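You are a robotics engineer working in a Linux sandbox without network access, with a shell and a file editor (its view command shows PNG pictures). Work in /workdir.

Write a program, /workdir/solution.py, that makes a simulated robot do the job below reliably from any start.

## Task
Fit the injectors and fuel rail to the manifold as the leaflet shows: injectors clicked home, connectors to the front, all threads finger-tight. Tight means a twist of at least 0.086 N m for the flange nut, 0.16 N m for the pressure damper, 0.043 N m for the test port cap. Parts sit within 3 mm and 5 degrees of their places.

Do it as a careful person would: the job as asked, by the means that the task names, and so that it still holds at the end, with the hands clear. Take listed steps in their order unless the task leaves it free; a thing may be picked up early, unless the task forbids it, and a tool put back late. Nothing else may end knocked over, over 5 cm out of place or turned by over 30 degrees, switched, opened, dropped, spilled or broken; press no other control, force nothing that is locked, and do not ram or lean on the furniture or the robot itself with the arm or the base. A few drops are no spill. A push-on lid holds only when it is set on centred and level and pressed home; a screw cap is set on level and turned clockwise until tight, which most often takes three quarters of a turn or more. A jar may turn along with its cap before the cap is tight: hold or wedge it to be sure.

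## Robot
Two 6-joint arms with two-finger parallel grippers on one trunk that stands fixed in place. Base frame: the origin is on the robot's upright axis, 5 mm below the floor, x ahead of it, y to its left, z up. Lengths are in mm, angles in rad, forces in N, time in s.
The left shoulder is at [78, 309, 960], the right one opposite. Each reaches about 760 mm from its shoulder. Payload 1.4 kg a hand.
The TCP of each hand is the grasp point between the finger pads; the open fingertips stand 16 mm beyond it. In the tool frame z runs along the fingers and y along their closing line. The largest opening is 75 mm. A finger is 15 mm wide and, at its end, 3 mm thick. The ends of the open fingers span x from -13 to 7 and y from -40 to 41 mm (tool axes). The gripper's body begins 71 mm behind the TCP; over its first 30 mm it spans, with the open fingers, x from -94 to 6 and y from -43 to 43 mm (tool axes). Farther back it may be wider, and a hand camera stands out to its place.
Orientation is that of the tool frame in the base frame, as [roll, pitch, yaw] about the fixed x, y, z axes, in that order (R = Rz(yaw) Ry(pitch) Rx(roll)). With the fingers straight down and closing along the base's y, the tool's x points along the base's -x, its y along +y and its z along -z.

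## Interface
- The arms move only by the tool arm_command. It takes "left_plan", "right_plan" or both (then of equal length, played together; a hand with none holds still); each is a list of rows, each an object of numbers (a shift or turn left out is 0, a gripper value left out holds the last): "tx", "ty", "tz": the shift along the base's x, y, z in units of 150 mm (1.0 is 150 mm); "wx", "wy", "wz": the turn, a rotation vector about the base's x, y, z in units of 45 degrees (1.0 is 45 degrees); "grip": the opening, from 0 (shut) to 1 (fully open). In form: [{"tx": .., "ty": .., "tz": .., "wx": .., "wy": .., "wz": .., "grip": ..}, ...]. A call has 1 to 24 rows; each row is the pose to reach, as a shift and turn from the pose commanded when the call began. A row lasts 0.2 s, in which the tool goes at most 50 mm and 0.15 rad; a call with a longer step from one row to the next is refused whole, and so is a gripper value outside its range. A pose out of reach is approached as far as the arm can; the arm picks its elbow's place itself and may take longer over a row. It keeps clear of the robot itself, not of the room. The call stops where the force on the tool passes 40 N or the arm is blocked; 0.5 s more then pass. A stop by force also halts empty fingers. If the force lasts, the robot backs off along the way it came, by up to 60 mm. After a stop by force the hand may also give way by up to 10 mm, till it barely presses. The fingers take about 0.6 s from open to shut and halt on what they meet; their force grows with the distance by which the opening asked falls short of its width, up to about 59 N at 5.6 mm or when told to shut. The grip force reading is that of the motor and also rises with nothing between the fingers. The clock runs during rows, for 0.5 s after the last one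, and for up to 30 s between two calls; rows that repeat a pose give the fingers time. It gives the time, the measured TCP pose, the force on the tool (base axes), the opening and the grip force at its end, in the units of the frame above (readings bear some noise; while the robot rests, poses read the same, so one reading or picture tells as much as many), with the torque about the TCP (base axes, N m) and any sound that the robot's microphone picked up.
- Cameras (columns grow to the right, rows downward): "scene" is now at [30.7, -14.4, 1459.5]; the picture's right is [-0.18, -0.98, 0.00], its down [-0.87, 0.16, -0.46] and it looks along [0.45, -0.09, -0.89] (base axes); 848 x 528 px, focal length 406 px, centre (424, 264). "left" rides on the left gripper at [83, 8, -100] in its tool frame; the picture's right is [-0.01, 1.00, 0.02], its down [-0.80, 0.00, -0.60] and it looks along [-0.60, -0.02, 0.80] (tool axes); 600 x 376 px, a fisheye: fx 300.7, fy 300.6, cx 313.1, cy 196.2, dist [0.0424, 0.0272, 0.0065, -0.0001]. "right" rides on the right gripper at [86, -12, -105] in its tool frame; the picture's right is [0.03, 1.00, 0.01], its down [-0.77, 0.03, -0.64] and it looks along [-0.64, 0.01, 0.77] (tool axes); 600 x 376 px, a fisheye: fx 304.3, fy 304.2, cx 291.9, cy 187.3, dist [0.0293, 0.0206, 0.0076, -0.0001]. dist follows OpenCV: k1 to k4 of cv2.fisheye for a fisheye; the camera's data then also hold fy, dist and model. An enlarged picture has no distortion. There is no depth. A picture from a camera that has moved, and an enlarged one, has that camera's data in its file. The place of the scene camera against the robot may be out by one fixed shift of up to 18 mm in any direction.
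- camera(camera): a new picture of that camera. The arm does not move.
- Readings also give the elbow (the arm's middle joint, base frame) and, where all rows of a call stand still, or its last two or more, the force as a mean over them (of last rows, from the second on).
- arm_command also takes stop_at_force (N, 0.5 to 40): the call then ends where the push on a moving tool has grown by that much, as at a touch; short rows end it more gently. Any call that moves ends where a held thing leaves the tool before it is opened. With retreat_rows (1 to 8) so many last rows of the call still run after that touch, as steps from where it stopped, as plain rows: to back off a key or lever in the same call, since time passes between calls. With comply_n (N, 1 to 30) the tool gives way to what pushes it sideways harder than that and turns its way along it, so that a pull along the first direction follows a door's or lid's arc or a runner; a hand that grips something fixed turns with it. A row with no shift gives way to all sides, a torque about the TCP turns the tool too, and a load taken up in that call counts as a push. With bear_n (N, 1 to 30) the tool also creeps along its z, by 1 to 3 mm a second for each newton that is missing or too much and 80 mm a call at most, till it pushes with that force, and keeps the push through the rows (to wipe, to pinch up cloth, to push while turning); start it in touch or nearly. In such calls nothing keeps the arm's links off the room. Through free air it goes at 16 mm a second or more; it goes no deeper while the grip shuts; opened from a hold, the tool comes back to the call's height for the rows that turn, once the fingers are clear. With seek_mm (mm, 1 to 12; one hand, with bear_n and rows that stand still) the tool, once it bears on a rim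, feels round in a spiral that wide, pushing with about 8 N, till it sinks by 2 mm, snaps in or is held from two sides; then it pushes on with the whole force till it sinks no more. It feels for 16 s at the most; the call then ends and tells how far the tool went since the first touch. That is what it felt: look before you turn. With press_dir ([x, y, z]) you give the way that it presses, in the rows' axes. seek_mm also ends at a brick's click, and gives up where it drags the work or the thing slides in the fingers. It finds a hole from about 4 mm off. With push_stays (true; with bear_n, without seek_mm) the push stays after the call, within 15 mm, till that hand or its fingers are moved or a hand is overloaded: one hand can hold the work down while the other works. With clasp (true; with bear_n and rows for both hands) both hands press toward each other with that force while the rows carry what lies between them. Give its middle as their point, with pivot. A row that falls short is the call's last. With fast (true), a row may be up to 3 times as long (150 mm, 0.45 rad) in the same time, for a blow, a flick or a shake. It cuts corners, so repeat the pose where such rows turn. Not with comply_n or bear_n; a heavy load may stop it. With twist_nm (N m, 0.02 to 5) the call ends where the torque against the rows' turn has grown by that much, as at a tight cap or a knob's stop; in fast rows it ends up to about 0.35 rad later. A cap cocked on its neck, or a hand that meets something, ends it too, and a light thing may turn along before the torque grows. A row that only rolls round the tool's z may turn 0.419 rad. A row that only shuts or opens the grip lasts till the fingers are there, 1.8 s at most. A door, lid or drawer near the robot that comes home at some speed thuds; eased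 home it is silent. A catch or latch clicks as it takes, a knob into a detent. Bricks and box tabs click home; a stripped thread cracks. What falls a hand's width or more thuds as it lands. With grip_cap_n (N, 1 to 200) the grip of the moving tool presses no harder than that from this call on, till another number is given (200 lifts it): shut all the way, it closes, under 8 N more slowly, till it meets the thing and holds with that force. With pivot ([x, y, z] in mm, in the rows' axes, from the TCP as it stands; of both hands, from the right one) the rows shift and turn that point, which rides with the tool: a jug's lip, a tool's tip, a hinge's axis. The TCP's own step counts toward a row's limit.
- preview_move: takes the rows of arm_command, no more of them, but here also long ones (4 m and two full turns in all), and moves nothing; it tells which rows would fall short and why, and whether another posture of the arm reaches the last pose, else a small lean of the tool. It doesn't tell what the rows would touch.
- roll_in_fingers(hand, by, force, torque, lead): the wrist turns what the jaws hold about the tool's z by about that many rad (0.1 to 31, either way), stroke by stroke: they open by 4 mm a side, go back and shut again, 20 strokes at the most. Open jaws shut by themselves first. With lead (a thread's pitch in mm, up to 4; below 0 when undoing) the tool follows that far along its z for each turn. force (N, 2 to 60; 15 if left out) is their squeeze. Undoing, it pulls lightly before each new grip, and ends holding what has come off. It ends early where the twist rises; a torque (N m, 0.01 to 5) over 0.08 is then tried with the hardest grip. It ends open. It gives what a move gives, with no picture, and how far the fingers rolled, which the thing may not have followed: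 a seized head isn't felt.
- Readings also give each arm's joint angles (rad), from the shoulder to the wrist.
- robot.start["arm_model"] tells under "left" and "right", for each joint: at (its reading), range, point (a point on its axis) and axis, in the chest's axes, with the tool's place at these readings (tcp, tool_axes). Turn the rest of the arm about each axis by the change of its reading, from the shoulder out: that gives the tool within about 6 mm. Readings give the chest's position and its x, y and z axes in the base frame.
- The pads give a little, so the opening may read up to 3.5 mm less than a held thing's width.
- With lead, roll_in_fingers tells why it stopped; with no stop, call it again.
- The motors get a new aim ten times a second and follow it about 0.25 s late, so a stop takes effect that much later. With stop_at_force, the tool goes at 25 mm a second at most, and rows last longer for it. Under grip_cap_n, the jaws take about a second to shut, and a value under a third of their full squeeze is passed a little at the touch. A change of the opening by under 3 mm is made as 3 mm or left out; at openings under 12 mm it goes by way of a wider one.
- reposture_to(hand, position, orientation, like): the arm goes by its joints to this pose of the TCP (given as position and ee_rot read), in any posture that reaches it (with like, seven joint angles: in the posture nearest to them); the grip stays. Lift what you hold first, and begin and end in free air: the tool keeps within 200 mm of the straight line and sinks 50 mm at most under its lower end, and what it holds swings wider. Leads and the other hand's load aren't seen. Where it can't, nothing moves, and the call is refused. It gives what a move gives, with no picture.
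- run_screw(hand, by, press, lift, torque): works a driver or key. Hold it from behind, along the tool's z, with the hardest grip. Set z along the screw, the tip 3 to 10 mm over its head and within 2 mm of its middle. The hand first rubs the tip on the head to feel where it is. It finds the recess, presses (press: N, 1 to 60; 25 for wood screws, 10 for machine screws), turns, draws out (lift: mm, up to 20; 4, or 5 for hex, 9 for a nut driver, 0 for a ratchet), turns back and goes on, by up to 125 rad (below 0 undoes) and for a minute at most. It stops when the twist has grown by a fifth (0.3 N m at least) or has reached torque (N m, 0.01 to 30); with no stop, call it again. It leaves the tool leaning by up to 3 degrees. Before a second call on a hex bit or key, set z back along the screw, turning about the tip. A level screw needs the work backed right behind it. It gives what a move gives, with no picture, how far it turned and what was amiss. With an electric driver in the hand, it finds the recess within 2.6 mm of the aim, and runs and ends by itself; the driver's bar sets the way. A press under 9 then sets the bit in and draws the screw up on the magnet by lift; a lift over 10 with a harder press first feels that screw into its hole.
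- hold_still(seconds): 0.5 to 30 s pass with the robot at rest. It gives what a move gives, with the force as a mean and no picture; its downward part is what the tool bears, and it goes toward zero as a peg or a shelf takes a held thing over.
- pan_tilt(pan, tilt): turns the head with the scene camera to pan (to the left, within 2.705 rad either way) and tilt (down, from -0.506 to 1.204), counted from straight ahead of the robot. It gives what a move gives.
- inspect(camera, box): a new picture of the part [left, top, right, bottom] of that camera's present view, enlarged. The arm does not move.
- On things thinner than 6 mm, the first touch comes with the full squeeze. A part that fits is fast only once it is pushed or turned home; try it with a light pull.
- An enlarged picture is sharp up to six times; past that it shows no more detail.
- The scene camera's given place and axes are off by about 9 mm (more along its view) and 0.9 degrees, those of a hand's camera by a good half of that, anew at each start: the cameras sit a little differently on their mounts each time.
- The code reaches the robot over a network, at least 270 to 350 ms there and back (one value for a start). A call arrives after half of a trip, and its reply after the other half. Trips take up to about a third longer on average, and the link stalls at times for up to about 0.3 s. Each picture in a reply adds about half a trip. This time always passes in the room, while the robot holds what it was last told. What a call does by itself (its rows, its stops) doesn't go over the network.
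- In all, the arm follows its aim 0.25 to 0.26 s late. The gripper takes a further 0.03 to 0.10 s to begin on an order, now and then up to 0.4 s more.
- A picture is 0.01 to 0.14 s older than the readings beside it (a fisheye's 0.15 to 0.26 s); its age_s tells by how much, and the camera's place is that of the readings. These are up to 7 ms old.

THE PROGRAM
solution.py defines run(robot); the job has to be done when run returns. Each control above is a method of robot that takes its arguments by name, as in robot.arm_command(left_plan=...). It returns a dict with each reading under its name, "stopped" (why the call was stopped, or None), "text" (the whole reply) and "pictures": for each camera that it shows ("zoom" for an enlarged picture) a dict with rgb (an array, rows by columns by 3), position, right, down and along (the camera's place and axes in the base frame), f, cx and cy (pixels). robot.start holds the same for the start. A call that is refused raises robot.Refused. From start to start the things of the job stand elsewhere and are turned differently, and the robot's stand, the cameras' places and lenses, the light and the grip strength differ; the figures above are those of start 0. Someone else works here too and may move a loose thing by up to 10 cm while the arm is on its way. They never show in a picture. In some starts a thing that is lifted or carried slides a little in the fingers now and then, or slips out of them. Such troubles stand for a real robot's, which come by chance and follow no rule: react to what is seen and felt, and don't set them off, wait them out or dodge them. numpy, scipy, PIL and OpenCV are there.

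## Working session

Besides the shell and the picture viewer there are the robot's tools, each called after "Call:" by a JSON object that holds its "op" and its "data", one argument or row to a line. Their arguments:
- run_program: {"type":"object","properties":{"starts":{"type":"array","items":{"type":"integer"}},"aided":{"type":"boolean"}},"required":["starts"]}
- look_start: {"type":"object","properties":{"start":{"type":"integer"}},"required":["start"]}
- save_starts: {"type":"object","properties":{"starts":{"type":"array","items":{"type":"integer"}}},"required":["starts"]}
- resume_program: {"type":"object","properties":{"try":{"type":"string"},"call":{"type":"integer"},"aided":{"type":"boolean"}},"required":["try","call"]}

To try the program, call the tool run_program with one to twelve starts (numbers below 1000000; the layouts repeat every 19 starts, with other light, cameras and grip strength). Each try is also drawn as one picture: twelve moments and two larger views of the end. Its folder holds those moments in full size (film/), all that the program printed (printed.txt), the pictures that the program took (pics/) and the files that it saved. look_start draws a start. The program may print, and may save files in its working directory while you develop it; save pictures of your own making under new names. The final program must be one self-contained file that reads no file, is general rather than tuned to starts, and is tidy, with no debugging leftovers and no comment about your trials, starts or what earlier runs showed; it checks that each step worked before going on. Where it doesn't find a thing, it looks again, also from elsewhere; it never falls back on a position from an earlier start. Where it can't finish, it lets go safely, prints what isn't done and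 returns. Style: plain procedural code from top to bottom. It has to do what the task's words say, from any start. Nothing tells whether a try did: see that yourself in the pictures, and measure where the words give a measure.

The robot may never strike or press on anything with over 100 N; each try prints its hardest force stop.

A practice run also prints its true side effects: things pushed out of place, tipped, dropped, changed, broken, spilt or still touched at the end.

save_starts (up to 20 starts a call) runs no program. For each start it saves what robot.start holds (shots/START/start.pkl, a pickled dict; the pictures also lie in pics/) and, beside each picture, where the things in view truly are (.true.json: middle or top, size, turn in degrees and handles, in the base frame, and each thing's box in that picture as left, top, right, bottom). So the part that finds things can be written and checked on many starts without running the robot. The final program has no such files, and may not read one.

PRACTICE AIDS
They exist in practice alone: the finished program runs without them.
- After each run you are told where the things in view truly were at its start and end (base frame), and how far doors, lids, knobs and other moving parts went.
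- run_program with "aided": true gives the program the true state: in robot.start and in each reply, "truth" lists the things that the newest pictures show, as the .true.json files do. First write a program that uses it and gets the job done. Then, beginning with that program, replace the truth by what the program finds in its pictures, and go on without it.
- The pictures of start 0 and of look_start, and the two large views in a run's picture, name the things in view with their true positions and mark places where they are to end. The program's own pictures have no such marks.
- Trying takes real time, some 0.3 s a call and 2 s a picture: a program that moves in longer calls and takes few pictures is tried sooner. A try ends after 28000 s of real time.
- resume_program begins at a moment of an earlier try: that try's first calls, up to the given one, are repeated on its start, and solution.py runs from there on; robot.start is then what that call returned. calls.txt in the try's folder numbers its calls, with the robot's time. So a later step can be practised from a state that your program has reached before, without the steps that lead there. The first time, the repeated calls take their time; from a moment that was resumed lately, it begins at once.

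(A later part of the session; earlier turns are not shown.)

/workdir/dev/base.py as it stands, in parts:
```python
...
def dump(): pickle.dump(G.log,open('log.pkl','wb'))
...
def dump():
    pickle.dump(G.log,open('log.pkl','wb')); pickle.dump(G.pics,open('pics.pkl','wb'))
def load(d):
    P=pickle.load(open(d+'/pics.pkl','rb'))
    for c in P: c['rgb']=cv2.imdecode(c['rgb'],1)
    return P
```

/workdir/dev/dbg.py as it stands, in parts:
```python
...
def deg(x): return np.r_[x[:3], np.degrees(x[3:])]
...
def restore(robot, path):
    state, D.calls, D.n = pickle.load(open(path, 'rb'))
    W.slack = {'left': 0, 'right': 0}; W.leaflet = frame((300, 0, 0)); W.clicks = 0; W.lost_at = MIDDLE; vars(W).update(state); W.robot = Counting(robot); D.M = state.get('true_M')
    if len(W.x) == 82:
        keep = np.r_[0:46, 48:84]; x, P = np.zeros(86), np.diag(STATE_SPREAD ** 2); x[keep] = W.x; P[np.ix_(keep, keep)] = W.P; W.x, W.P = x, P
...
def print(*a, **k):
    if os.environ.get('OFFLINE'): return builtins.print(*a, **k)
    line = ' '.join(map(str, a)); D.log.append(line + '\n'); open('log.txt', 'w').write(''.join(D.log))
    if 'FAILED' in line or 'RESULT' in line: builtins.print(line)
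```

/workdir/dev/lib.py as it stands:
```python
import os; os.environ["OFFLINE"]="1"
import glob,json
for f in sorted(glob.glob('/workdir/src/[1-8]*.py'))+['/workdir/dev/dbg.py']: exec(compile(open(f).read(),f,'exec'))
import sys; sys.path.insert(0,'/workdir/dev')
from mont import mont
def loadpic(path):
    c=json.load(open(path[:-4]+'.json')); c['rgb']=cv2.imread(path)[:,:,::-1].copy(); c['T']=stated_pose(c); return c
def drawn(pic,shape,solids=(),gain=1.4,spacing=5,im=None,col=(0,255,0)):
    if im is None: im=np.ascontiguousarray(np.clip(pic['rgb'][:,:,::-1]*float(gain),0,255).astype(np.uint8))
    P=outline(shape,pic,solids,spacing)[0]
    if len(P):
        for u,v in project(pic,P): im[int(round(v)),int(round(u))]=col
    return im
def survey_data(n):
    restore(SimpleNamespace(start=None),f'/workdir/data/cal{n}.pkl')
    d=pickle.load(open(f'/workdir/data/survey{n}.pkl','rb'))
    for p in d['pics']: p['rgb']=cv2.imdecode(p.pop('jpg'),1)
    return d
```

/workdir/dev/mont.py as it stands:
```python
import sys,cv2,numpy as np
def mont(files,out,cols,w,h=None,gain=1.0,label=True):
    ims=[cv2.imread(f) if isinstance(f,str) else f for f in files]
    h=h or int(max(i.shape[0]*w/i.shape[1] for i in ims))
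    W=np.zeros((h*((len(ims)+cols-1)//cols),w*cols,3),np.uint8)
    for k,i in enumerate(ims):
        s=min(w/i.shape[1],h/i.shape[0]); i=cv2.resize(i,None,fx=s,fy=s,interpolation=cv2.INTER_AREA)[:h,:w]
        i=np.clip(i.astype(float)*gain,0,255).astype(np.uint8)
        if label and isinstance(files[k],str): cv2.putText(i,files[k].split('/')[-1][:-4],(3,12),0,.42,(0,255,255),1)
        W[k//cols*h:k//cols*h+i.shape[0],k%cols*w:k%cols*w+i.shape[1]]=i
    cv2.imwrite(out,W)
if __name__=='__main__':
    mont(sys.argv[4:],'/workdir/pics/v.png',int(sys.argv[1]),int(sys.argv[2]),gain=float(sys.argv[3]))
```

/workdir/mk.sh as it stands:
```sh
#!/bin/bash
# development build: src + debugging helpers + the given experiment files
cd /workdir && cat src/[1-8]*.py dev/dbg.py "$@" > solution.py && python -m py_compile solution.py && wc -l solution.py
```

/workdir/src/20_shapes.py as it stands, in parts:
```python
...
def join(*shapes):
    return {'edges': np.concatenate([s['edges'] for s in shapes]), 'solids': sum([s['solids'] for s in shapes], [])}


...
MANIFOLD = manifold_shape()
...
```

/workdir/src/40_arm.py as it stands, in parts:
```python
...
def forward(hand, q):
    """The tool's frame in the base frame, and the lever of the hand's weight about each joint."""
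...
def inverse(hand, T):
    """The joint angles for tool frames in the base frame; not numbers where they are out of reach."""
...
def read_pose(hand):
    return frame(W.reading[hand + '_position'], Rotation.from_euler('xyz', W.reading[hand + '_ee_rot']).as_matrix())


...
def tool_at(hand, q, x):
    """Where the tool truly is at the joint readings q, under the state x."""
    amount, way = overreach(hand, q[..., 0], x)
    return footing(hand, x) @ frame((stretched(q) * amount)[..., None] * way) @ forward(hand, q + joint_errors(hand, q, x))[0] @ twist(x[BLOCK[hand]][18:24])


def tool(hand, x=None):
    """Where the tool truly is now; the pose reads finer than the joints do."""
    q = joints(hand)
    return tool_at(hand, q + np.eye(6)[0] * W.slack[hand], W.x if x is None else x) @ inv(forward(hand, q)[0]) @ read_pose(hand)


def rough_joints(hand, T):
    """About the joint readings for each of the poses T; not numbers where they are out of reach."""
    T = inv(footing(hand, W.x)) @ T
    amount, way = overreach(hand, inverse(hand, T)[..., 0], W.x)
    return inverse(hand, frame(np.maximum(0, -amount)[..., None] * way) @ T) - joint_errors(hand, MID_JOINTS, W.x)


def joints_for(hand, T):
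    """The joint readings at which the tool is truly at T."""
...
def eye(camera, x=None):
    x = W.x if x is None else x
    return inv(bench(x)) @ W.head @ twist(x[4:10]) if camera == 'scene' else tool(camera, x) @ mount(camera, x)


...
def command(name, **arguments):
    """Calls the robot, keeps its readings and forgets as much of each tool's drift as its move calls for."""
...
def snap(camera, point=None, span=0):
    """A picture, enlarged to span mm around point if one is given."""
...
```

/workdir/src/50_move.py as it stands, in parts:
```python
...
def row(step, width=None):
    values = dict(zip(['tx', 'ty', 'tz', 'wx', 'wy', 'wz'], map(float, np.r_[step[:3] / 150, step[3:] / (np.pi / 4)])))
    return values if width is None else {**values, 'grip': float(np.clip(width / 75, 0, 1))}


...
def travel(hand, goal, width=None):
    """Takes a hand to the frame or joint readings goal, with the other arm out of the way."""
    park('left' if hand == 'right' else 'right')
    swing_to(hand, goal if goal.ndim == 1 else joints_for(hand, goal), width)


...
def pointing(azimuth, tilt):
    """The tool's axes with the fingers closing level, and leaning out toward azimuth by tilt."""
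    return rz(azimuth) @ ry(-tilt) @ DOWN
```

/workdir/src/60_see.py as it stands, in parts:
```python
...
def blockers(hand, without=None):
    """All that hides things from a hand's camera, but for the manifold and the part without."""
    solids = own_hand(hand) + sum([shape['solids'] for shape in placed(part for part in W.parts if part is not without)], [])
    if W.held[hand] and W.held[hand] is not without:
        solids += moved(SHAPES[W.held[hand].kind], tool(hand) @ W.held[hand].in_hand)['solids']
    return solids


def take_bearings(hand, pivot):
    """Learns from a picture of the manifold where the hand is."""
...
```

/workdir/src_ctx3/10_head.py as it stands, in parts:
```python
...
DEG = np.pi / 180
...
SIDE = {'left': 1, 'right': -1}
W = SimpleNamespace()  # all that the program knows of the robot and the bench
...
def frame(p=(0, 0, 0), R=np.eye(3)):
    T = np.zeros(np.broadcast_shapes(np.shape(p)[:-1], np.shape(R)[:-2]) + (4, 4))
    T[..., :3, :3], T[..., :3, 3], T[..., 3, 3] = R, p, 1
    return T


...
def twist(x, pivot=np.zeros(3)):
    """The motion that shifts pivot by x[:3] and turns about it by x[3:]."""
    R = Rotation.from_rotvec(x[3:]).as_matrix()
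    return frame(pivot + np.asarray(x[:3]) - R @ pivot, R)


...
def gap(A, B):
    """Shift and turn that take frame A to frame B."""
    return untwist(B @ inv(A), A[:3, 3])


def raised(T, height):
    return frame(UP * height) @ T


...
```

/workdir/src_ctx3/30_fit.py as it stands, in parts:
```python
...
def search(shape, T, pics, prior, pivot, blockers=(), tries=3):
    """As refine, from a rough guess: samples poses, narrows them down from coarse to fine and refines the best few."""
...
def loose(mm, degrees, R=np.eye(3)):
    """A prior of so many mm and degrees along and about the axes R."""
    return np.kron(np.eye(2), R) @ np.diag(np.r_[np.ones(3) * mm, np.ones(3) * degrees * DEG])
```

View /workdir/pics/v.png

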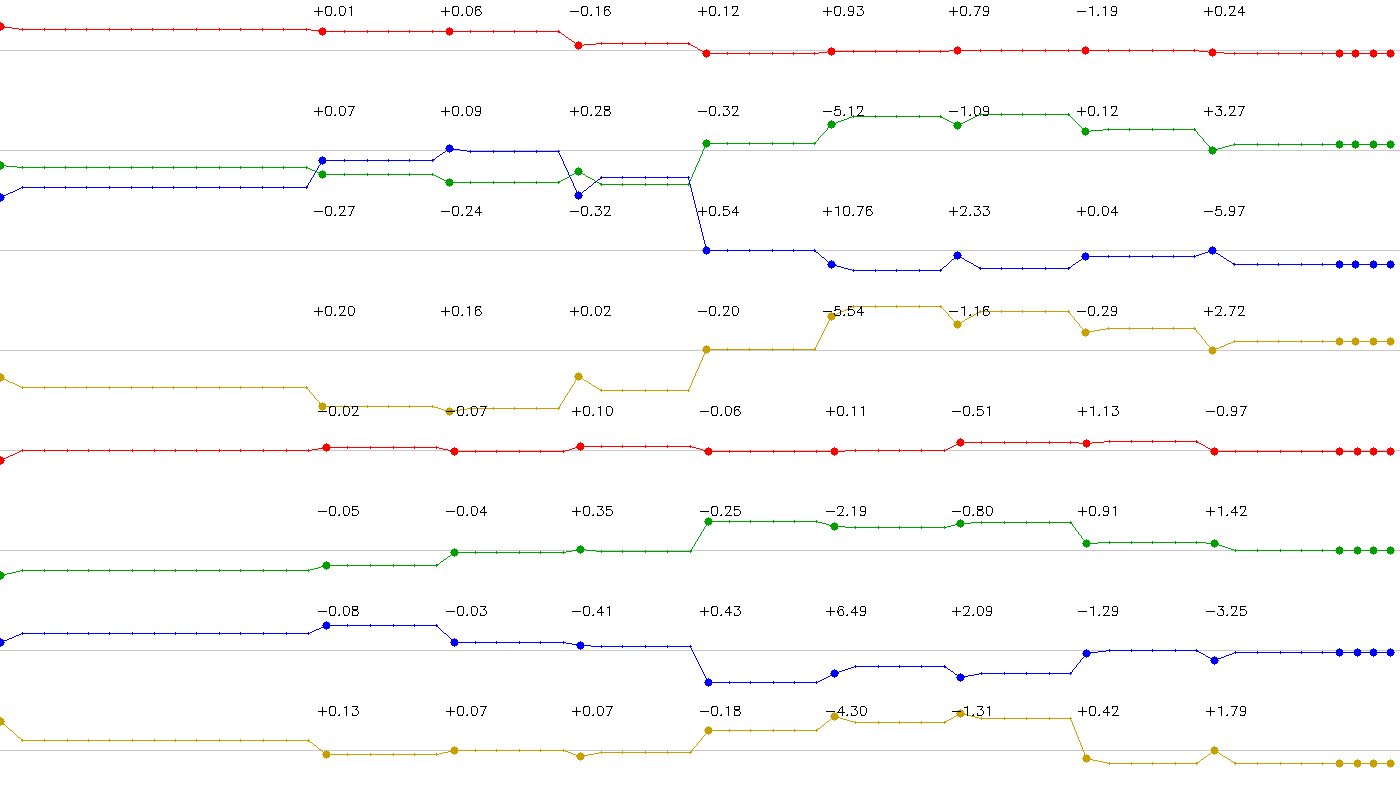

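```bash
cd /workdir && cat > /tmp/a.py <<'EOF'
exec(open('/workdir/dev/lib.py').read())
out=pickle.load(open('runs/036_start3/settle.pkl','rb'))
for j,hand in enumerate(SIDE):
    o=[e for e in out if e[0]==hand]; base=o[0][4]; print(hand, inverse(hand,base))
    for i,e in enumerate(o):
        if e[1] in('step','start'):
            dq=(inverse(hand,frame(e[3])@base)-inverse(hand,frame(o[max(0,i-1)][3])@base))/DEG
            print('cmd',e[3]-o[max(0,i-1)][3],'got',gap(o[max(0,i-1)][4],e[4])[:3],'then',gap(e[4],o[i+1][4])[:3],gap(o[i+1][4],o[i+4][4])[:3], 'F',e[5],np.mean([x[5] for x in o[i+1:i+6]],0))
            print('      q cmd',dq,'got',(inverse(hand,e[4])-inverse(hand,o[max(0,i-1)][4]))/DEG,'then',(inverse(hand,o[i+1][4])-inverse(hand,e[4]))/DEG)
EOF
python /tmp/a.py | sed -E 's/ +/ /g'
```

```text
left [0.29 0.72 0.99 1.36 1.67 1.63]
cmd [0. 0. 0.] got [ 0. -0. 0.] then [-0.1 -0.1 -0.2] [ 0. -0. 0.] F [ 4.7 -0.4 0.2] [ 2.74 -0.86 0.2 ]
 q cmd [0. 0. 0. 0. 0. 0.] got [0. 0. 0. 0. 0. 0.] then [-0.03 -0.03 0.11 -0.1 -0.12 -0.14]
cmd [ 0.13 -0.13 0.64] got [ 0. -0. 0.] then [ 0. -0. 0.] [ 0. -0. 0.] F [ 2.7 -0.8 0.7] [ 2.7 -0.7 0.44]
 q cmd [ 0.01 0.07 -0.27 0.2 0. 0.01] got [0. 0. 0. 0. 0. 0.] then [0. 0. 0. 0. 0. 0.]
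cmd [ 0.1 -0.54 0.36] got [-0.1 -0.4 0.4] then [ 0. -0. 0.1] [ 0. 0. -0.] F [ 0. 1.1 -0.8] [-0.72 0.36 -0.66]
 q cmd [ 0.06 0.09 -0.24 0.16 0. 0.06] got [ 0.05 0.02 -0.13 0.11 0. 0.05] then [ 0. 0. -0.03 0.02 0. 0. ]
cmd [ 1.3 0.95 -0.7 ] got [1.8 1.4 0.5] then [0.1 0.1 0.2] [0. 0. 0.] F [-6. 1. -1.2] [-2.76 0.34 -0.68]
 q cmd [-0.16 0.28 -0.32 0.02 -0.01 -0.16] got [-0.29 0.39 -0.76 0.34 -0.18 -0.11] then [ 0.01 -0.13 0.18 -0.15 0.07 0.11]
cmd [-1.27 -0.62 0.04] got [-0.3 -0.2 0.1] then [-0. 0. 0.] [-0. 0. 0.] F [-2.6 0. -1. ] [-1.22 0.12 -0.78]
 q cmd [ 0.12 -0.32 0.54 -0.2 0.01 0.12] got [ 0.03 0.09 -0.19 0.21 -0.01 -0.02] then [0. 0. 0. 0. 0. 0.]
cmd [-18.6 -1.75 -9.97] got [-19.5 -1.8 -10.7] then [-0.2 -0. -0.3] [-0. 0. 0.] F [ 4.4 -1.1 -0.1] [ 3.58 -1.1 0.86]
 q cmd [ 0.93 -5.12 10.76 -5.54 0.06 0.93] got [ 0.94 -4.94 10.61 -5.21 0.02 0.75] then [ 0. 0.08 -0.07 0.1 -0.01 0.02]
cmd [-5.86 -4.35 -2.53] got [-5.7 -4.7 -2.5] then [-0.1 0. -0.2] [-0. 0. -0.] F [ 4.2 -1.1 -0.2] [ 3.08 -0.84 0.6 ]
 q cmd [ 0.79 -1.09 2.33 -1.16 0.05 0.79] got [ 0.8 -1.17 2.48 -1.34 -0. 0.8 ] then [ 0. 0.1 -0.13 0.14 -0.01 0.01]
cmd [ 3.29 8.34 -1.03] got [ 3.9 8.3 -0.3] then [-0.1 0.2 -0.2] [0. 0. 0.] F [ 4.1 -0.7 0.5] [ 1.28 -0.58 0.86]
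 q cmd [-1.19 0.12 0.04 -0.29 -0.08 -1.2 ] got [-1.2 -0.05 0.16 -0.5 -0.04 -1.05] then [ 0. 0.02 -0. 0.05 0.06 0.06]
cmd [10.93 -5.32 2.81] got [11.5 -5.4 4.1] then [ 0.2 -0. 0.2] [0. 0. 0.] F [-3.6 1.9 -0.7] [-3.32 0.92 -0.98]
 q cmd [ 0.24 3.27 -5.97 2.72 0.02 0.24] got [ 0.22 3.07 -5.91 2.51 -0.03 0.07] then [-0.01 0.06 -0.14 0.08 -0. -0.01]
right [0.14 0.64 1.72 0.45 1.61 0.09]
cmd [0. 0. 0.] got [-0. -0. 0.] then [-0. 0.8 -0.6] [-0. 0. -0.] F [-3.3 -1.2 0.4] [-0.08 0.12 0.88]
 q cmd [0. 0. 0. 0. 0. 0.] got [0. 0. 0. 0. 0. 0.] then [ 0.11 0.05 0.09 -0.19 0. -0.01]
cmd [ 0.13 -0.13 0.64] got [-0. 0. -0.] then [-0. 0. -0.] [-0. 0. -0.] F [0. 0.1 0.2] [ 0.08 -0.34 1.16]
 q cmd [-0.02 -0.05 -0.08 0.13 -0.01 -0.02] got [0. 0. 0. 0. 0. 0.] then [0. 0. 0. 0. 0. 0.]
cmd [ 0.1 -0.54 0.36] got [ 0.7 -0.4 0.2] then [0. 0. 0.] [0. 0. 0.] F [-2.3 0.8 0.3] [-1.66 -0.44 -0.04]
 q cmd [-0.07 -0.04 -0.03 0.07 -0.02 -0.07] got [-0.11 0.09 -0.21 0.11 -0.11 0. ] then [0. 0. 0. 0. 0. 0.]
cmd [ 1.3 0.95 -0.7 ] got [ 1.6 1.2 -0.8] then [0. 0. 0.2] [ 0. -0. 0.] F [-3.8 0.2 1.2] [-1.7 -0.16 0.58]
 q cmd [ 0.1 0.35 -0.41 0.07 0.03 0.1 ] got [ 0.15 0.38 -0.44 0.01 0.08 0.04] then [ 0. -0.02 -0.01 0.04 0. 0. ]
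cmd [-1.27 -0.62 0.04] got [-0.7 -0.7 -0.7] then [ 0. -0. 0.] [ 0. -0. 0.] F [1.8 0.6 0.4] [ 1.36 0.22 -0.44]
 q cmd [-0.06 -0.25 0.43 -0.18 -0.02 -0.06] got [-0.11 0.05 0.07 0.05 -0.07 0.01] then [0. 0. 0. 0. 0. 0.]
cmd [-18.6 -1.75 -9.97] got [-19.6 -2.2 -10. ] then [-0.2 0. -0.2] [-0. 0. 0.] F [ 3.1 0.2 -1.3] [ 2.22 0.12 -0.9 ]
 q cmd [ 0.11 -2.19 6.49 -4.3 0.04 0.11] got [ 0.12 -2.24 6.58 -4.16 0.14 0.11] then [ 0. -0.01 0.07 -0.06 0. 0. ]
cmd [-5.86 -4.35 -2.53] got [-5.6 -3.8 -2.3] then [-0.1 0. -0.2] [0. 0. 0.] F [ 2.5 0.6 -0.4] [ 1.86 0.44 -0.48]
 q cmd [-0.51 -0.8 2.09 -1.31 -0.17 -0.48] got [-0.43 -0.76 1.97 -1.22 -0.08 -0.24] then [ 0. 0.01 0.04 -0.05 0. 0. ]
cmd [ 3.29 8.34 -1.03] got [ 4.2 8.5 -0.2] then [-0.1 0.1 -0.2] [ 0. -0. 0.] F [ 2.6 0. -0.4] [ 0.3 -0.34 0.26]
 q cmd [ 1.13 0.91 -1.29 0.42 0.37 1.07] got [ 1.12 0.7 -1.09 0.02 0.29 0.88] then [ 0.02 0.01 0.04 -0.05 0.01 0.02]
cmd [10.93 -5.32 2.81] got [11.3 -6.5 3.2] then [ 0.2 -0. 0.2] [-0. 0. -0.] F [-3.9 0.5 0.4] [-2.2 0.16 0.74]
 q cmd [-0.97 1.42 -3.25 1.79 -0.32 -0.92] got [-1.07 1.41 -3.35 1.93 -0.13 -0.85] then [ 0. -0.07 0.08 -0.13 0.01 -0. ]
```

```bash
cd /workdir && cat > dev/x10.py <<'EOF'
def main(robot):
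    restore(robot, '/workdir/runs/035_start3/ck_00.pkl')
    out = []
    for n, (hand, T0) in enumerate((('left', frame((38, 88, 190), pointing(20 * DEG, 8 * DEG))), ('right', frame((0, -132, 95), pointing(20 * DEG, 0))), ('right', frame((0, 44, 95), pointing(50 * DEG, 16 * DEG))))):
        travel(hand, T0, 30); take_bearings(hand, T0[:3, 3])
        rnd = np.random.default_rng(0); cmd = read_pose(hand); base = cmd.copy(); q0 = inverse(hand, base)
        def go(poses, tag):
            nonlocal cmd
            command('arm_command', **{hand + '_plan': [row(gap(cmd, T)) for T in poses]}); cmd = poses[-1]; first = read_pose(hand)
            F = np.r_[W.reading[hand + '_ft_force'], W.reading[hand + '_ft_torque']]
            pic = snap(hand); fit = search(MANIFOLD, np.eye(4), [pic], loose(2, .5), T0[:3, 3], blockers(hand), 1)
            out.append(dict(n=n, hand=hand, tag=tag, cmd=cmd, first=first, read=read_pose(hand), F=F, true=inv(fit.T) @ tool(hand), q=fit.quality,
                            model=tool_at(hand, inverse(hand, read_pose(hand)), W.x), qtrue=joints_for(hand, inv(fit.T) @ tool(hand))))
        off = np.zeros(6)
        for k in range(36):
            off = 0.6 * off + rnd.normal(size=6) * np.r_[4, 4, 4, np.ones(3) * DEG] if k % 3 == 0 else off + rnd.normal(size=6) * np.r_[1, 1, 1, np.ones(3) * 0.2 * DEG]
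            go([twist(off, base[:3, 3]) @ base], 'plain')
        lead = np.sign(inverse(hand, raised(base, 5)) - q0 + 1e-4) * 0.6 * DEG
        for k in range(12):
            q = inverse(hand, twist(rnd.normal(size=6) * np.r_[1.5, 1.5, 1.5, np.ones(3) * 0.3 * DEG], base[:3, 3]) @ base)
            go([forward(hand, q + lead * s)[0] for s in (1, 1, 0.5, 0)], 'detour')
    pickle.dump(out, open('settle.pkl', 'wb'))
EOF
./mk.sh dev/x10.py
```

```text
1755 solution.py
```

Call:
{"op": "resume_program", "data": {
  "try": "035_start3",
  "call": 85,
  "aided": true
}}

```text
start 3: the program ran to its end; ended at 367 s after 199 calls; force stops 0; side effects: none; picture: runs/037_start3/film.png
truly, at the start (base frame, mm): injector seal middle [484.0, -213.0, 740.0], turned 88.0 degrees; injector seal middle [602.0, 254.0, 740.0], turned -10.0 degrees; injector seal middle [421.0, 415.0, 740.0], turned -143.0 degrees; injector seal middle [454.0, -291.0, 740.0], turned -98.0 degrees; fuel rail middle [378.0, 51.0, 762.0], turned -86.0 degrees; rail spacer middle [638.0, -45.0, 746.0], turned -128.0 degrees; rail spacer middle [452.0, -189.0, 746.0], turned 179.0 degrees; orange injector middle [394.0, 300.0, 776.0], turned -156.0 degrees; orange injector middle [441.0, 304.0, 776.0], turned -168.0 degrees; orange injector middle [485.0, 306.0, 776.0], turned -150.0 degrees; orange injector middle [532.0, 310.0, 776.0], turned -164.0 degrees; flange nut middle [598.0, 325.0, 739.0], turned -94.0 degrees; flange nut middle [564.0, 417.0, 739.0], turned 171.0 degrees; pressure damper middle [350.0, -276.0, 753.0], turned 172.0 degrees; test port cap middle [332.0, -125.0, 742.0], turned 165.0 degrees
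truly, at the end (base frame, mm): injector seal middle [484.0, -213.0, 740.0], turned 88.0 degrees; injector seal middle [602.0, 254.0, 740.0], turned -10.0 degrees; injector seal middle [421.0, 415.0, 740.0], turned -143.0 degrees; injector seal middle [454.0, -291.0, 740.0], turned -98.0 degrees; fuel rail middle [378.0, 51.0, 762.0], turned -86.0 degrees; rail spacer middle [638.0, -45.0, 746.0], turned -128.0 degrees; rail spacer middle [452.0, -189.0, 746.0], turned 179.0 degrees; orange injector middle [394.0, 300.0, 776.0], turned -156.0 degrees; orange injector middle [441.0, 304.0, 776.0], turned -168.0 degrees; orange injector middle [485.0, 306.0, 776.0], turned -150.0 degrees; orange injector middle [532.0, 310.0, 776.0], turned -164.0 degrees; flange nut middle [598.0, 325.0, 739.0], turned -94.0 degrees; flange nut middle [564.0, 417.0, 739.0], turned 171.0 degrees; pressure damper middle [350.0, -276.0, 753.0], turned 172.0 degrees; test port cap middle [332.0, -125.0, 742.0], turned 165.0 degrees; leaflet middle [793.0, 98.0, 867.0], turned -74.0 degrees
[284] FAILED Trouble('a pose is out of reach') ['main:1738', 'travel:803', 'joints_for:527']
[284] RESULT real 181 cpu 18 robot 366.4 troubles []
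```

```bash
cd /workdir && cat > /tmp/a.py <<'EOF'
exec(open('/workdir/dev/lib.py').read())
out=pickle.load(open('runs/037_start3/settle.pkl','rb'))
def play(q,w):
    y=[q[0]]
    for v in q[1:]: y.append(np.clip(y[-1],v-w,v+w))
    return np.array(y)-q
for n in range(3):
    for tag in ('plain','detour'):
        o=[e for e in out if e['n']==n and e['tag']==tag]; hand=o[0]['hand']
        sd=lambda a,b: deg(np.std([gap(e[a],e[b]) for e in o],0))
        tc=np.array([gap(tool_at(hand,inverse(hand,e['cmd']),np.r_[450,50,737,.07,np.zeros(82)]),e['true']) for e in o])
        print(n,tag,'read-cmd',sd('cmd','read'),'true-read',sd('model','true'),'true-cmd',deg(tc.std(0)),'late',sd('first','read')[:3])
    o=[e for e in out if e['n']==n and e['tag']=='plain']
    qc=np.array([inverse(hand,e['cmd']) for e in o])/DEG; qr=np.array([inverse(hand,e['read']) for e in o])/DEG; qt=np.array([e['qtrue'] for e in o])/DEG
    for name,a,b in (('true-read',qr,qt),('read-cmd',qc,qr),('true-cmd',qc,qt)):
        res=[]
        for j in range(6):
            y=(b-a)[3:,j]; best=None
            for w in (.02,.05,.1,.15,.2,.3,.5):
                X=np.c_[play(a[:,j],w)[3:]/w,np.ones(len(y))]; c=np.linalg.lstsq(X,y,rcond=None)[0]; r=(y-X@c).std()
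                if best is None or r<best[0]: best=(r,w,c[0])
            res.append(f'J{j+1} {y.std():.2f}>{best[0]:.2f} w{best[1]} a{best[2]:.2f}')
        print('   ',name,' | '.join(res))
EOF
python /tmp/a.py | sed -E 's/ +/ /g'
```

```text
Traceback (most recent call last):
  File "/tmp/a.py", line 2, in <module>
    out=pickle.load(open('runs/037_start3/settle.pkl','rb'))
                    ~~~~^^^^^^^^^^^^^^^^^^^^^^^^^^^^^^^^^^^
FileNotFoundError: [Errno 2] No such file or directory: 'runs/037_start3/settle.pkl'
```

```bash
cd /workdir && sed -i "s/frame((0, 44, 95), pointing(50 \* DEG, 16 \* DEG))/frame((0, 44, 95), pointing(50 * DEG, 24 * DEG))/; s/^    pickle.dump(out/        pickle.dump(out/" dev/x10.py && ./mk.sh dev/x10.py && sed -i 's/037_/038_/' /tmp/a.py; cat > /tmp/b.py <<'EOF'
exec(open('/workdir/dev/lib.py').read())
restore(SimpleNamespace(start=None),'/workdir/runs/035_start3/ck_00.pkl')
for t in (16,20,24,28,32): print(t, rough_joints('right',frame((0, 44, 95), pointing(50 * DEG, t * DEG))))
EOF
python /tmp/b.py
```

```text
1755 solution.py
16 [ 0.8    nan   nan   nan  1.55 -0.11]
20 [ 0.8   1.17  0.59  0.97  1.54 -0.11]
24 [ 0.8   1.04  0.86  0.76  1.53 -0.11]
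28 [ 0.79  0.95  1.05  0.6   1.52 -0.11]
32 [ 0.79  0.88  1.2   0.44  1.51 -0.11]
```

Call:
{"op": "resume_program", "data": {
  "try": "035_start3",
  "call": 85,
  "aided": true
}}

```text
start 3: the program ran to its end; ended at 461 s after 297 calls; force stops 0; side effects: none; picture: runs/038_start3/film.png
truly, at the start (base frame, mm): injector seal middle [484.0, -213.0, 740.0], turned 88.0 degrees; injector seal middle [602.0, 254.0, 740.0], turned -10.0 degrees; injector seal middle [421.0, 415.0, 740.0], turned -143.0 degrees; injector seal middle [454.0, -291.0, 740.0], turned -98.0 degrees; fuel rail middle [378.0, 51.0, 762.0], turned -86.0 degrees; rail spacer middle [638.0, -45.0, 746.0], turned -128.0 degrees; rail spacer middle [452.0, -189.0, 746.0], turned 179.0 degrees; orange injector middle [394.0, 300.0, 776.0], turned -156.0 degrees; orange injector middle [441.0, 304.0, 776.0], turned -168.0 degrees; orange injector middle [485.0, 306.0, 776.0], turned -150.0 degrees; orange injector middle [532.0, 310.0, 776.0], turned -164.0 degrees; flange nut middle [598.0, 325.0, 739.0], turned -94.0 degrees; flange nut middle [564.0, 417.0, 739.0], turned 171.0 degrees; pressure damper middle [350.0, -276.0, 753.0], turned 172.0 degrees; test port cap middle [332.0, -125.0, 742.0], turned 165.0 degrees
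truly, at the end (base frame, mm): injector seal middle [484.0, -213.0, 740.0], turned 88.0 degrees; injector seal middle [602.0, 254.0, 740.0], turned -10.0 degrees; injector seal middle [421.0, 415.0, 740.0], turned -143.0 degrees; fuel rail middle [378.0, 51.0, 762.0], turned -86.0 degrees; rail spacer middle [638.0, -45.0, 746.0], turned -128.0 degrees; rail spacer middle [452.0, -189.0, 746.0], turned 179.0 degrees; orange injector middle [394.0, 300.0, 776.0], turned -156.0 degrees; orange injector middle [441.0, 304.0, 776.0], turned -168.0 degrees; orange injector middle [485.0, 306.0, 776.0], turned -150.0 degrees; orange injector middle [532.0, 310.0, 776.0], turned -164.0 degrees; flange nut middle [598.0, 325.0, 739.0], turned -94.0 degrees; flange nut middle [564.0, 417.0, 739.0], turned 171.0 degrees; test port cap middle [332.0, -125.0, 742.0], turned 165.0 degrees; leaflet middle [793.0, 98.0, 867.0], turned -74.0 degrees
[382] RESULT real 257 cpu 26 robot 460.3 troubles []
```

```bash
cd /workdir && python /tmp/a.py | sed -E 's/ +/ /g'
```

```text
0 plain read-cmd [0.63 0.47 1. 0.2 0.19 0.17] true-read [0.38 0.79 0.29 0.05 0.04 0.11] true-cmd [0.76 1. 1.19 0.23 0.22 0.22] late [0.27 0.21 0.34]
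0 detour read-cmd [0.58 0.5 0.68 0.13 0.14 0.11] true-read [0.25 0.34 0.22 0.03 0.03 0.04] true-cmd [0.52 0.7 0.75 0.12 0.17 0.11] late [0.2 0.11 0.2 ]
 true-read J1 0.11>0.04 w0.1 a0.12 | J2 0.06>0.06 w0.02 a0.02 | J3 0.12>0.12 w0.02 a0.01 | J4 0.07>0.07 w0.02 a0.02 | J5 0.04>0.04 w0.02 a0.02 | J6 0.05>0.04 w0.05 a0.03
 read-cmd J1 0.09>0.07 w0.05 a0.07 | J2 0.23>0.21 w0.5 a0.12 | J3 0.37>0.36 w0.5 a0.05 | J4 0.25>0.24 w0.5 a0.10 | J5 0.21>0.11 w0.3 a0.23 | J6 0.18>0.10 w0.2 a0.18
 true-cmd J1 0.17>0.08 w0.2 a0.19 | J2 0.24>0.21 w0.5 a0.15 | J3 0.37>0.36 w0.02 a0.08 | J4 0.27>0.25 w0.5 a0.12 | J5 0.23>0.11 w0.2 a0.24 | J6 0.19>0.10 w0.2 a0.19
1 plain read-cmd [4.68 1.75 2.21 0.36 1.19 0.36] true-read [0.88 0.71 0.66 0.05 0.19 0.12] true-cmd [5.52 2.48 2.75 0.41 1.31 0.41] late [0.23 0.18 0.26]
1 detour read-cmd [1.19 1.52 0.94 0.4 0.34 0.11] true-read [0.3 0.34 0.38 0.04 0.09 0.04] true-cmd [1.43 1.92 1.27 0.45 0.36 0.11] late [0.22 0.16 0.34]
 true-read J1 0.09>0.08 w0.5 a0.08 | J2 0.17>0.17 w0.5 a0.05 | J3 0.31>0.31 w0.15 a0.05 | J4 0.23>0.23 w0.5 a-0.02 | J5 0.05>0.05 w0.1 a0.02 | J6 0.04>0.04 w0.2 a-0.02
 read-cmd J1 0.18>0.15 w0.02 a0.10 | J2 0.34>0.29 w0.3 a0.21 | J3 0.43>0.41 w0.5 a0.16 | J4 0.91>0.90 w0.3 a0.09 | J5 0.59>0.58 w0.15 a0.11 | J6 0.22>0.21 w0.2 a0.04
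 true-cmd J1 0.26>0.22 w0.02 a0.15 | J2 0.42>0.36 w0.3 a0.24 | J3 0.54>0.52 w0.5 a0.17 | J4 0.98>0.98 w0.3 a0.05 | J5 0.62>0.61 w0.15 a0.13 | J6 0.24>0.24 w0.5 a-0.04
2 plain read-cmd [0.59 0.73 1.17 0.21 0.17 0.18] true-read [0.74 0.8 0.44 0.07 0.05 0.11] true-cmd [0.9 1.32 1.44 0.21 0.18 0.23] late [0.24 0.29 0.34]
2 detour read-cmd [0.59 0.31 0.88 0.12 0.11 0.16] true-read [0.13 0.19 0.38 0.04 0.06 0.02] true-cmd [0.59 0.45 0.86 0.16 0.14 0.17] late [0.25 0.31 0.58]
 true-read J1 0.11>0.04 w0.15 a0.14 | J2 0.19>0.18 w0.5 a-0.07 | J3 0.43>0.41 w0.02 a-0.14 | J4 0.31>0.30 w0.02 a-0.10 | J5 0.04>0.04 w0.2 a0.03 | J6 0.04>0.04 w0.02 a0.03
 read-cmd J1 0.05>0.03 w0.05 a0.04 | J2 0.27>0.20 w0.05 a0.19 | J3 0.53>0.48 w0.1 a0.22 | J4 0.40>0.31 w0.2 a0.26 | J5 0.14>0.08 w0.15 a0.13 | J6 0.18>0.12 w0.2 a0.18
 true-cmd J1 0.14>0.05 w0.15 a0.18 | J2 0.29>0.23 w0.02 a0.17 | J3 0.62>0.61 w0.02 a0.09 | J4 0.46>0.43 w0.2 a0.16 | J5 0.16>0.09 w0.15 a0.15 | J6 0.20>0.13 w0.2 a0.20
```

```bash
cd /workdir && ls -la src dev && wc -l src/*
```

```text
0:020_start0:65 1:021_start1:47 2:021_start2:61 3:021_start3:63 4:021_start4:59 5:021_start5:64 6:021_start6:63 7:021_start7:63 8:021_start8:60 9:021_start9:62 10:022_start10:63 11:022_start11:63 12:022_start12:59 13:022_start13:63 14:022_start14:63 15:022_start15:64 16:022_start16:60 17:022_start17:60 18:022_start18:62 
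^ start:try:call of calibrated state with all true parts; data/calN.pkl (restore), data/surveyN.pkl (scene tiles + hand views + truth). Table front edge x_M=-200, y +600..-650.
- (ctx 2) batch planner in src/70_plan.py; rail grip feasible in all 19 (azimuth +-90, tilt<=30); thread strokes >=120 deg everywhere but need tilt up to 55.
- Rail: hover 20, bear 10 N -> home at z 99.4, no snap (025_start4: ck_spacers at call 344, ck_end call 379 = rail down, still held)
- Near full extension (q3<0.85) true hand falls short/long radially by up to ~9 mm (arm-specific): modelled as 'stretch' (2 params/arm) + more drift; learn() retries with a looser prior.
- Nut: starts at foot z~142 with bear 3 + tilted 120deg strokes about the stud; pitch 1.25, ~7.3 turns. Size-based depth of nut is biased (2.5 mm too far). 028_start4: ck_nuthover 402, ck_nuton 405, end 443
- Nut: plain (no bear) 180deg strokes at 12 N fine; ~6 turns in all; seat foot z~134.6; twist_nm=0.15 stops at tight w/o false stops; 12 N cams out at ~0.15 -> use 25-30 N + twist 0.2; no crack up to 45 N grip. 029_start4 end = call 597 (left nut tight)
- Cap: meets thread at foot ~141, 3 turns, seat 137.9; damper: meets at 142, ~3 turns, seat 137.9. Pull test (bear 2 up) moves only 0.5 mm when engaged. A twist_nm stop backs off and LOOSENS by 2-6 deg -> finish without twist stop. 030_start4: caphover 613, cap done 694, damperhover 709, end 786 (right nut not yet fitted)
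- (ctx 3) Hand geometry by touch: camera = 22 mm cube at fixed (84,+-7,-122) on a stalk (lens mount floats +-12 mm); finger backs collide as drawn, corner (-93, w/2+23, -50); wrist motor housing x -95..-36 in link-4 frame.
dev:
total 372
drwxr-xr-x  2 agent agent   4096 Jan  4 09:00 .
drwxr-xr-x 11 agent agent   4096 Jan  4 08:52 ..
-rw-r--r--  1 agent agent   2915 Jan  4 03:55 ba.py
-rw-r--r--  1 agent agent   3878 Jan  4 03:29 base.py
-rw-r--r--  1 agent agent   8288 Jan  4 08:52 dbg.py
-rw-r--r--  1 agent agent   1252 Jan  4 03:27 e1.py
-rw-r--r--  1 agent agent   1329 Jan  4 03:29 e2.py
-rw-r--r--  1 agent agent   3760 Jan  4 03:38 e3.py
-rw-r--r--  1 agent agent   1091 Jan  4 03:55 f1.py
-rw-r--r--  1 agent agent    414 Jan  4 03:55 fingers.pkl
-rw-r--r--  1 agent agent    998 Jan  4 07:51 full.py
-rw-r--r--  1 agent agent  11330 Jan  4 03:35 geo.py
-rw-r--r--  1 agent agent    781 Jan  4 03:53 k1.py
-rw-r--r--  1 agent agent   2601 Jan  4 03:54 k2.py
-rw-r--r--  1 agent agent    531 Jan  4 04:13 k3.py
-rw-r--r--  1 agent agent   1677 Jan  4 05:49 k4.py
-rw-r--r--  1 agent agent   1054 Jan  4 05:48 k5.py
-rw-r--r--  1 agent agent 128274 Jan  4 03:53 kin.pkl
-rw-r--r--  1 agent agent    926 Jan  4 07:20 lib.py
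-rw-r--r--  1 agent agent   1621 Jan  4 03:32 m1.py
-rw-r--r--  1 agent agent    646 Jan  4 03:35 m2.py
-rw-r--r--  1 agent agent   1059 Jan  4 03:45 m3.py
-rw-r--r--  1 agent agent    727 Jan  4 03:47 m4.py
-rw-r--r--  1 agent agent   1486 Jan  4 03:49 m5.py
-rw-r--r--  1 agent agent   1383 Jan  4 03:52 m6.py
-rw-r--r--  1 agent agent   2210 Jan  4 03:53 m7.py
-rw-r--r--  1 agent agent     41 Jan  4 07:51 m_all.py
-rw-r--r--  1 agent agent   6145 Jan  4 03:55 model.py
-rw-r--r--  1 agent agent    816 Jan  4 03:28 mont.py
-rw-r--r--  1 agent agent   1512 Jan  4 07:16 p1.py
-rw-r--r--  1 agent agent    347 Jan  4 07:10 p2.py
-rw-r--r--  1 agent agent    703 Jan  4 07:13 p3.py
-rw-r--r--  1 agent agent   1477 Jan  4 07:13 p4.py
-rw-r--r--  1 agent agent    448 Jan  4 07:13 p5.py
-rw-r--r--  1 agent agent    286 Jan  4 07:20 p6.py
-rw-r--r--  1 agent agent   2393 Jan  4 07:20 p7.py
-rw-r--r--  1 agent agent    701 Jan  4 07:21 p8.py
-rw-r--r--  1 agent agent    656 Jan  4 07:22 p9.py
-rw-r--r--  1 agent agent   1484 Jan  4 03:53 parts.pkl
-rw-r--r--  1 agent agent    491 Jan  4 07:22 q1.py
-rw-r--r--  1 agent agent   1413 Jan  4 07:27 q2.py
-rw-r--r--  1 agent agent   1699 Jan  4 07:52 q3.py
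-rw-r--r--  1 agent agent    780 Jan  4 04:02 r1.py
-rw-r--r--  1 agent agent   3716 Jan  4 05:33 sk.py
-rw-r--r--  1 agent agent    517 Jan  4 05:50 t.py
-rw-r--r--  1 agent agent   1255 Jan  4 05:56 th.py
-rw-r--r--  1 agent agent    898 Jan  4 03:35 util.py
-rw-r--r--  1 agent agent   3663 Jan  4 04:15 x1.py
-rw-r--r--  1 agent agent   1785 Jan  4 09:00 x10.py
-rw-r--r--  1 agent agent   1509 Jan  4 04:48 x2.py
-rw-r--r--  1 agent agent    874 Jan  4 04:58 x3.py
-rw-r--r--  1 agent agent   1915 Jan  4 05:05 x4.py
-rw-r--r--  1 agent agent   1057 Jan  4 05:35 x5.py
-rw-r--r--  1 agent agent   1043 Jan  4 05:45 x6.py
-rw-r--r--  1 agent agent   1780 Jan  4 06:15 x7.py
-rw-r--r--  1 agent agent   1673 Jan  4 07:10 x8.py
-rw-r--r--  1 agent agent    668 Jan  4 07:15 x9.py

src:
total 100
drwxr-xr-x  2 agent agent  4096 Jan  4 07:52 .
drwxr-xr-x 11 agent agent  4096 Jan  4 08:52 ..
-rw-r--r--  1 agent agent  2479 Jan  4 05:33 10_head.py
-rw-r--r--  1 agent agent  7906 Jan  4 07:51 20_shapes.py
-rw-r--r--  1 agent agent  8720 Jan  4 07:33 30_fit.py
-rw-r--r--  1 agent agent  9372 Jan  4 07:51 40_arm.py
-rw-r--r--  1 agent agent 10994 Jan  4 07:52 50_move.py
-rw-r--r--  1 agent agent  7086 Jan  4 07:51 60_see.py
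-rw-r--r--  1 agent agent 11672 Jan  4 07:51 65_find.py
-rw-r--r--  1 agent agent  7266 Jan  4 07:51 70_plan.py
-rw-r--r--  1 agent agent  6869 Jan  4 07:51 80_handle.py
-rw-r--r--  1 agent agent  7039 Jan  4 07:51 85_fit.py
   96 src/10_head.py
  138 src/20_shapes.py
  177 src/30_fit.py
  198 src/40_arm.py
  209 src/50_move.py
  143 src/60_see.py
  214 src/65_find.py
  114 src/70_plan.py
  157 src/80_handle.py
  164 src/85_fit.py
 1610 total
```

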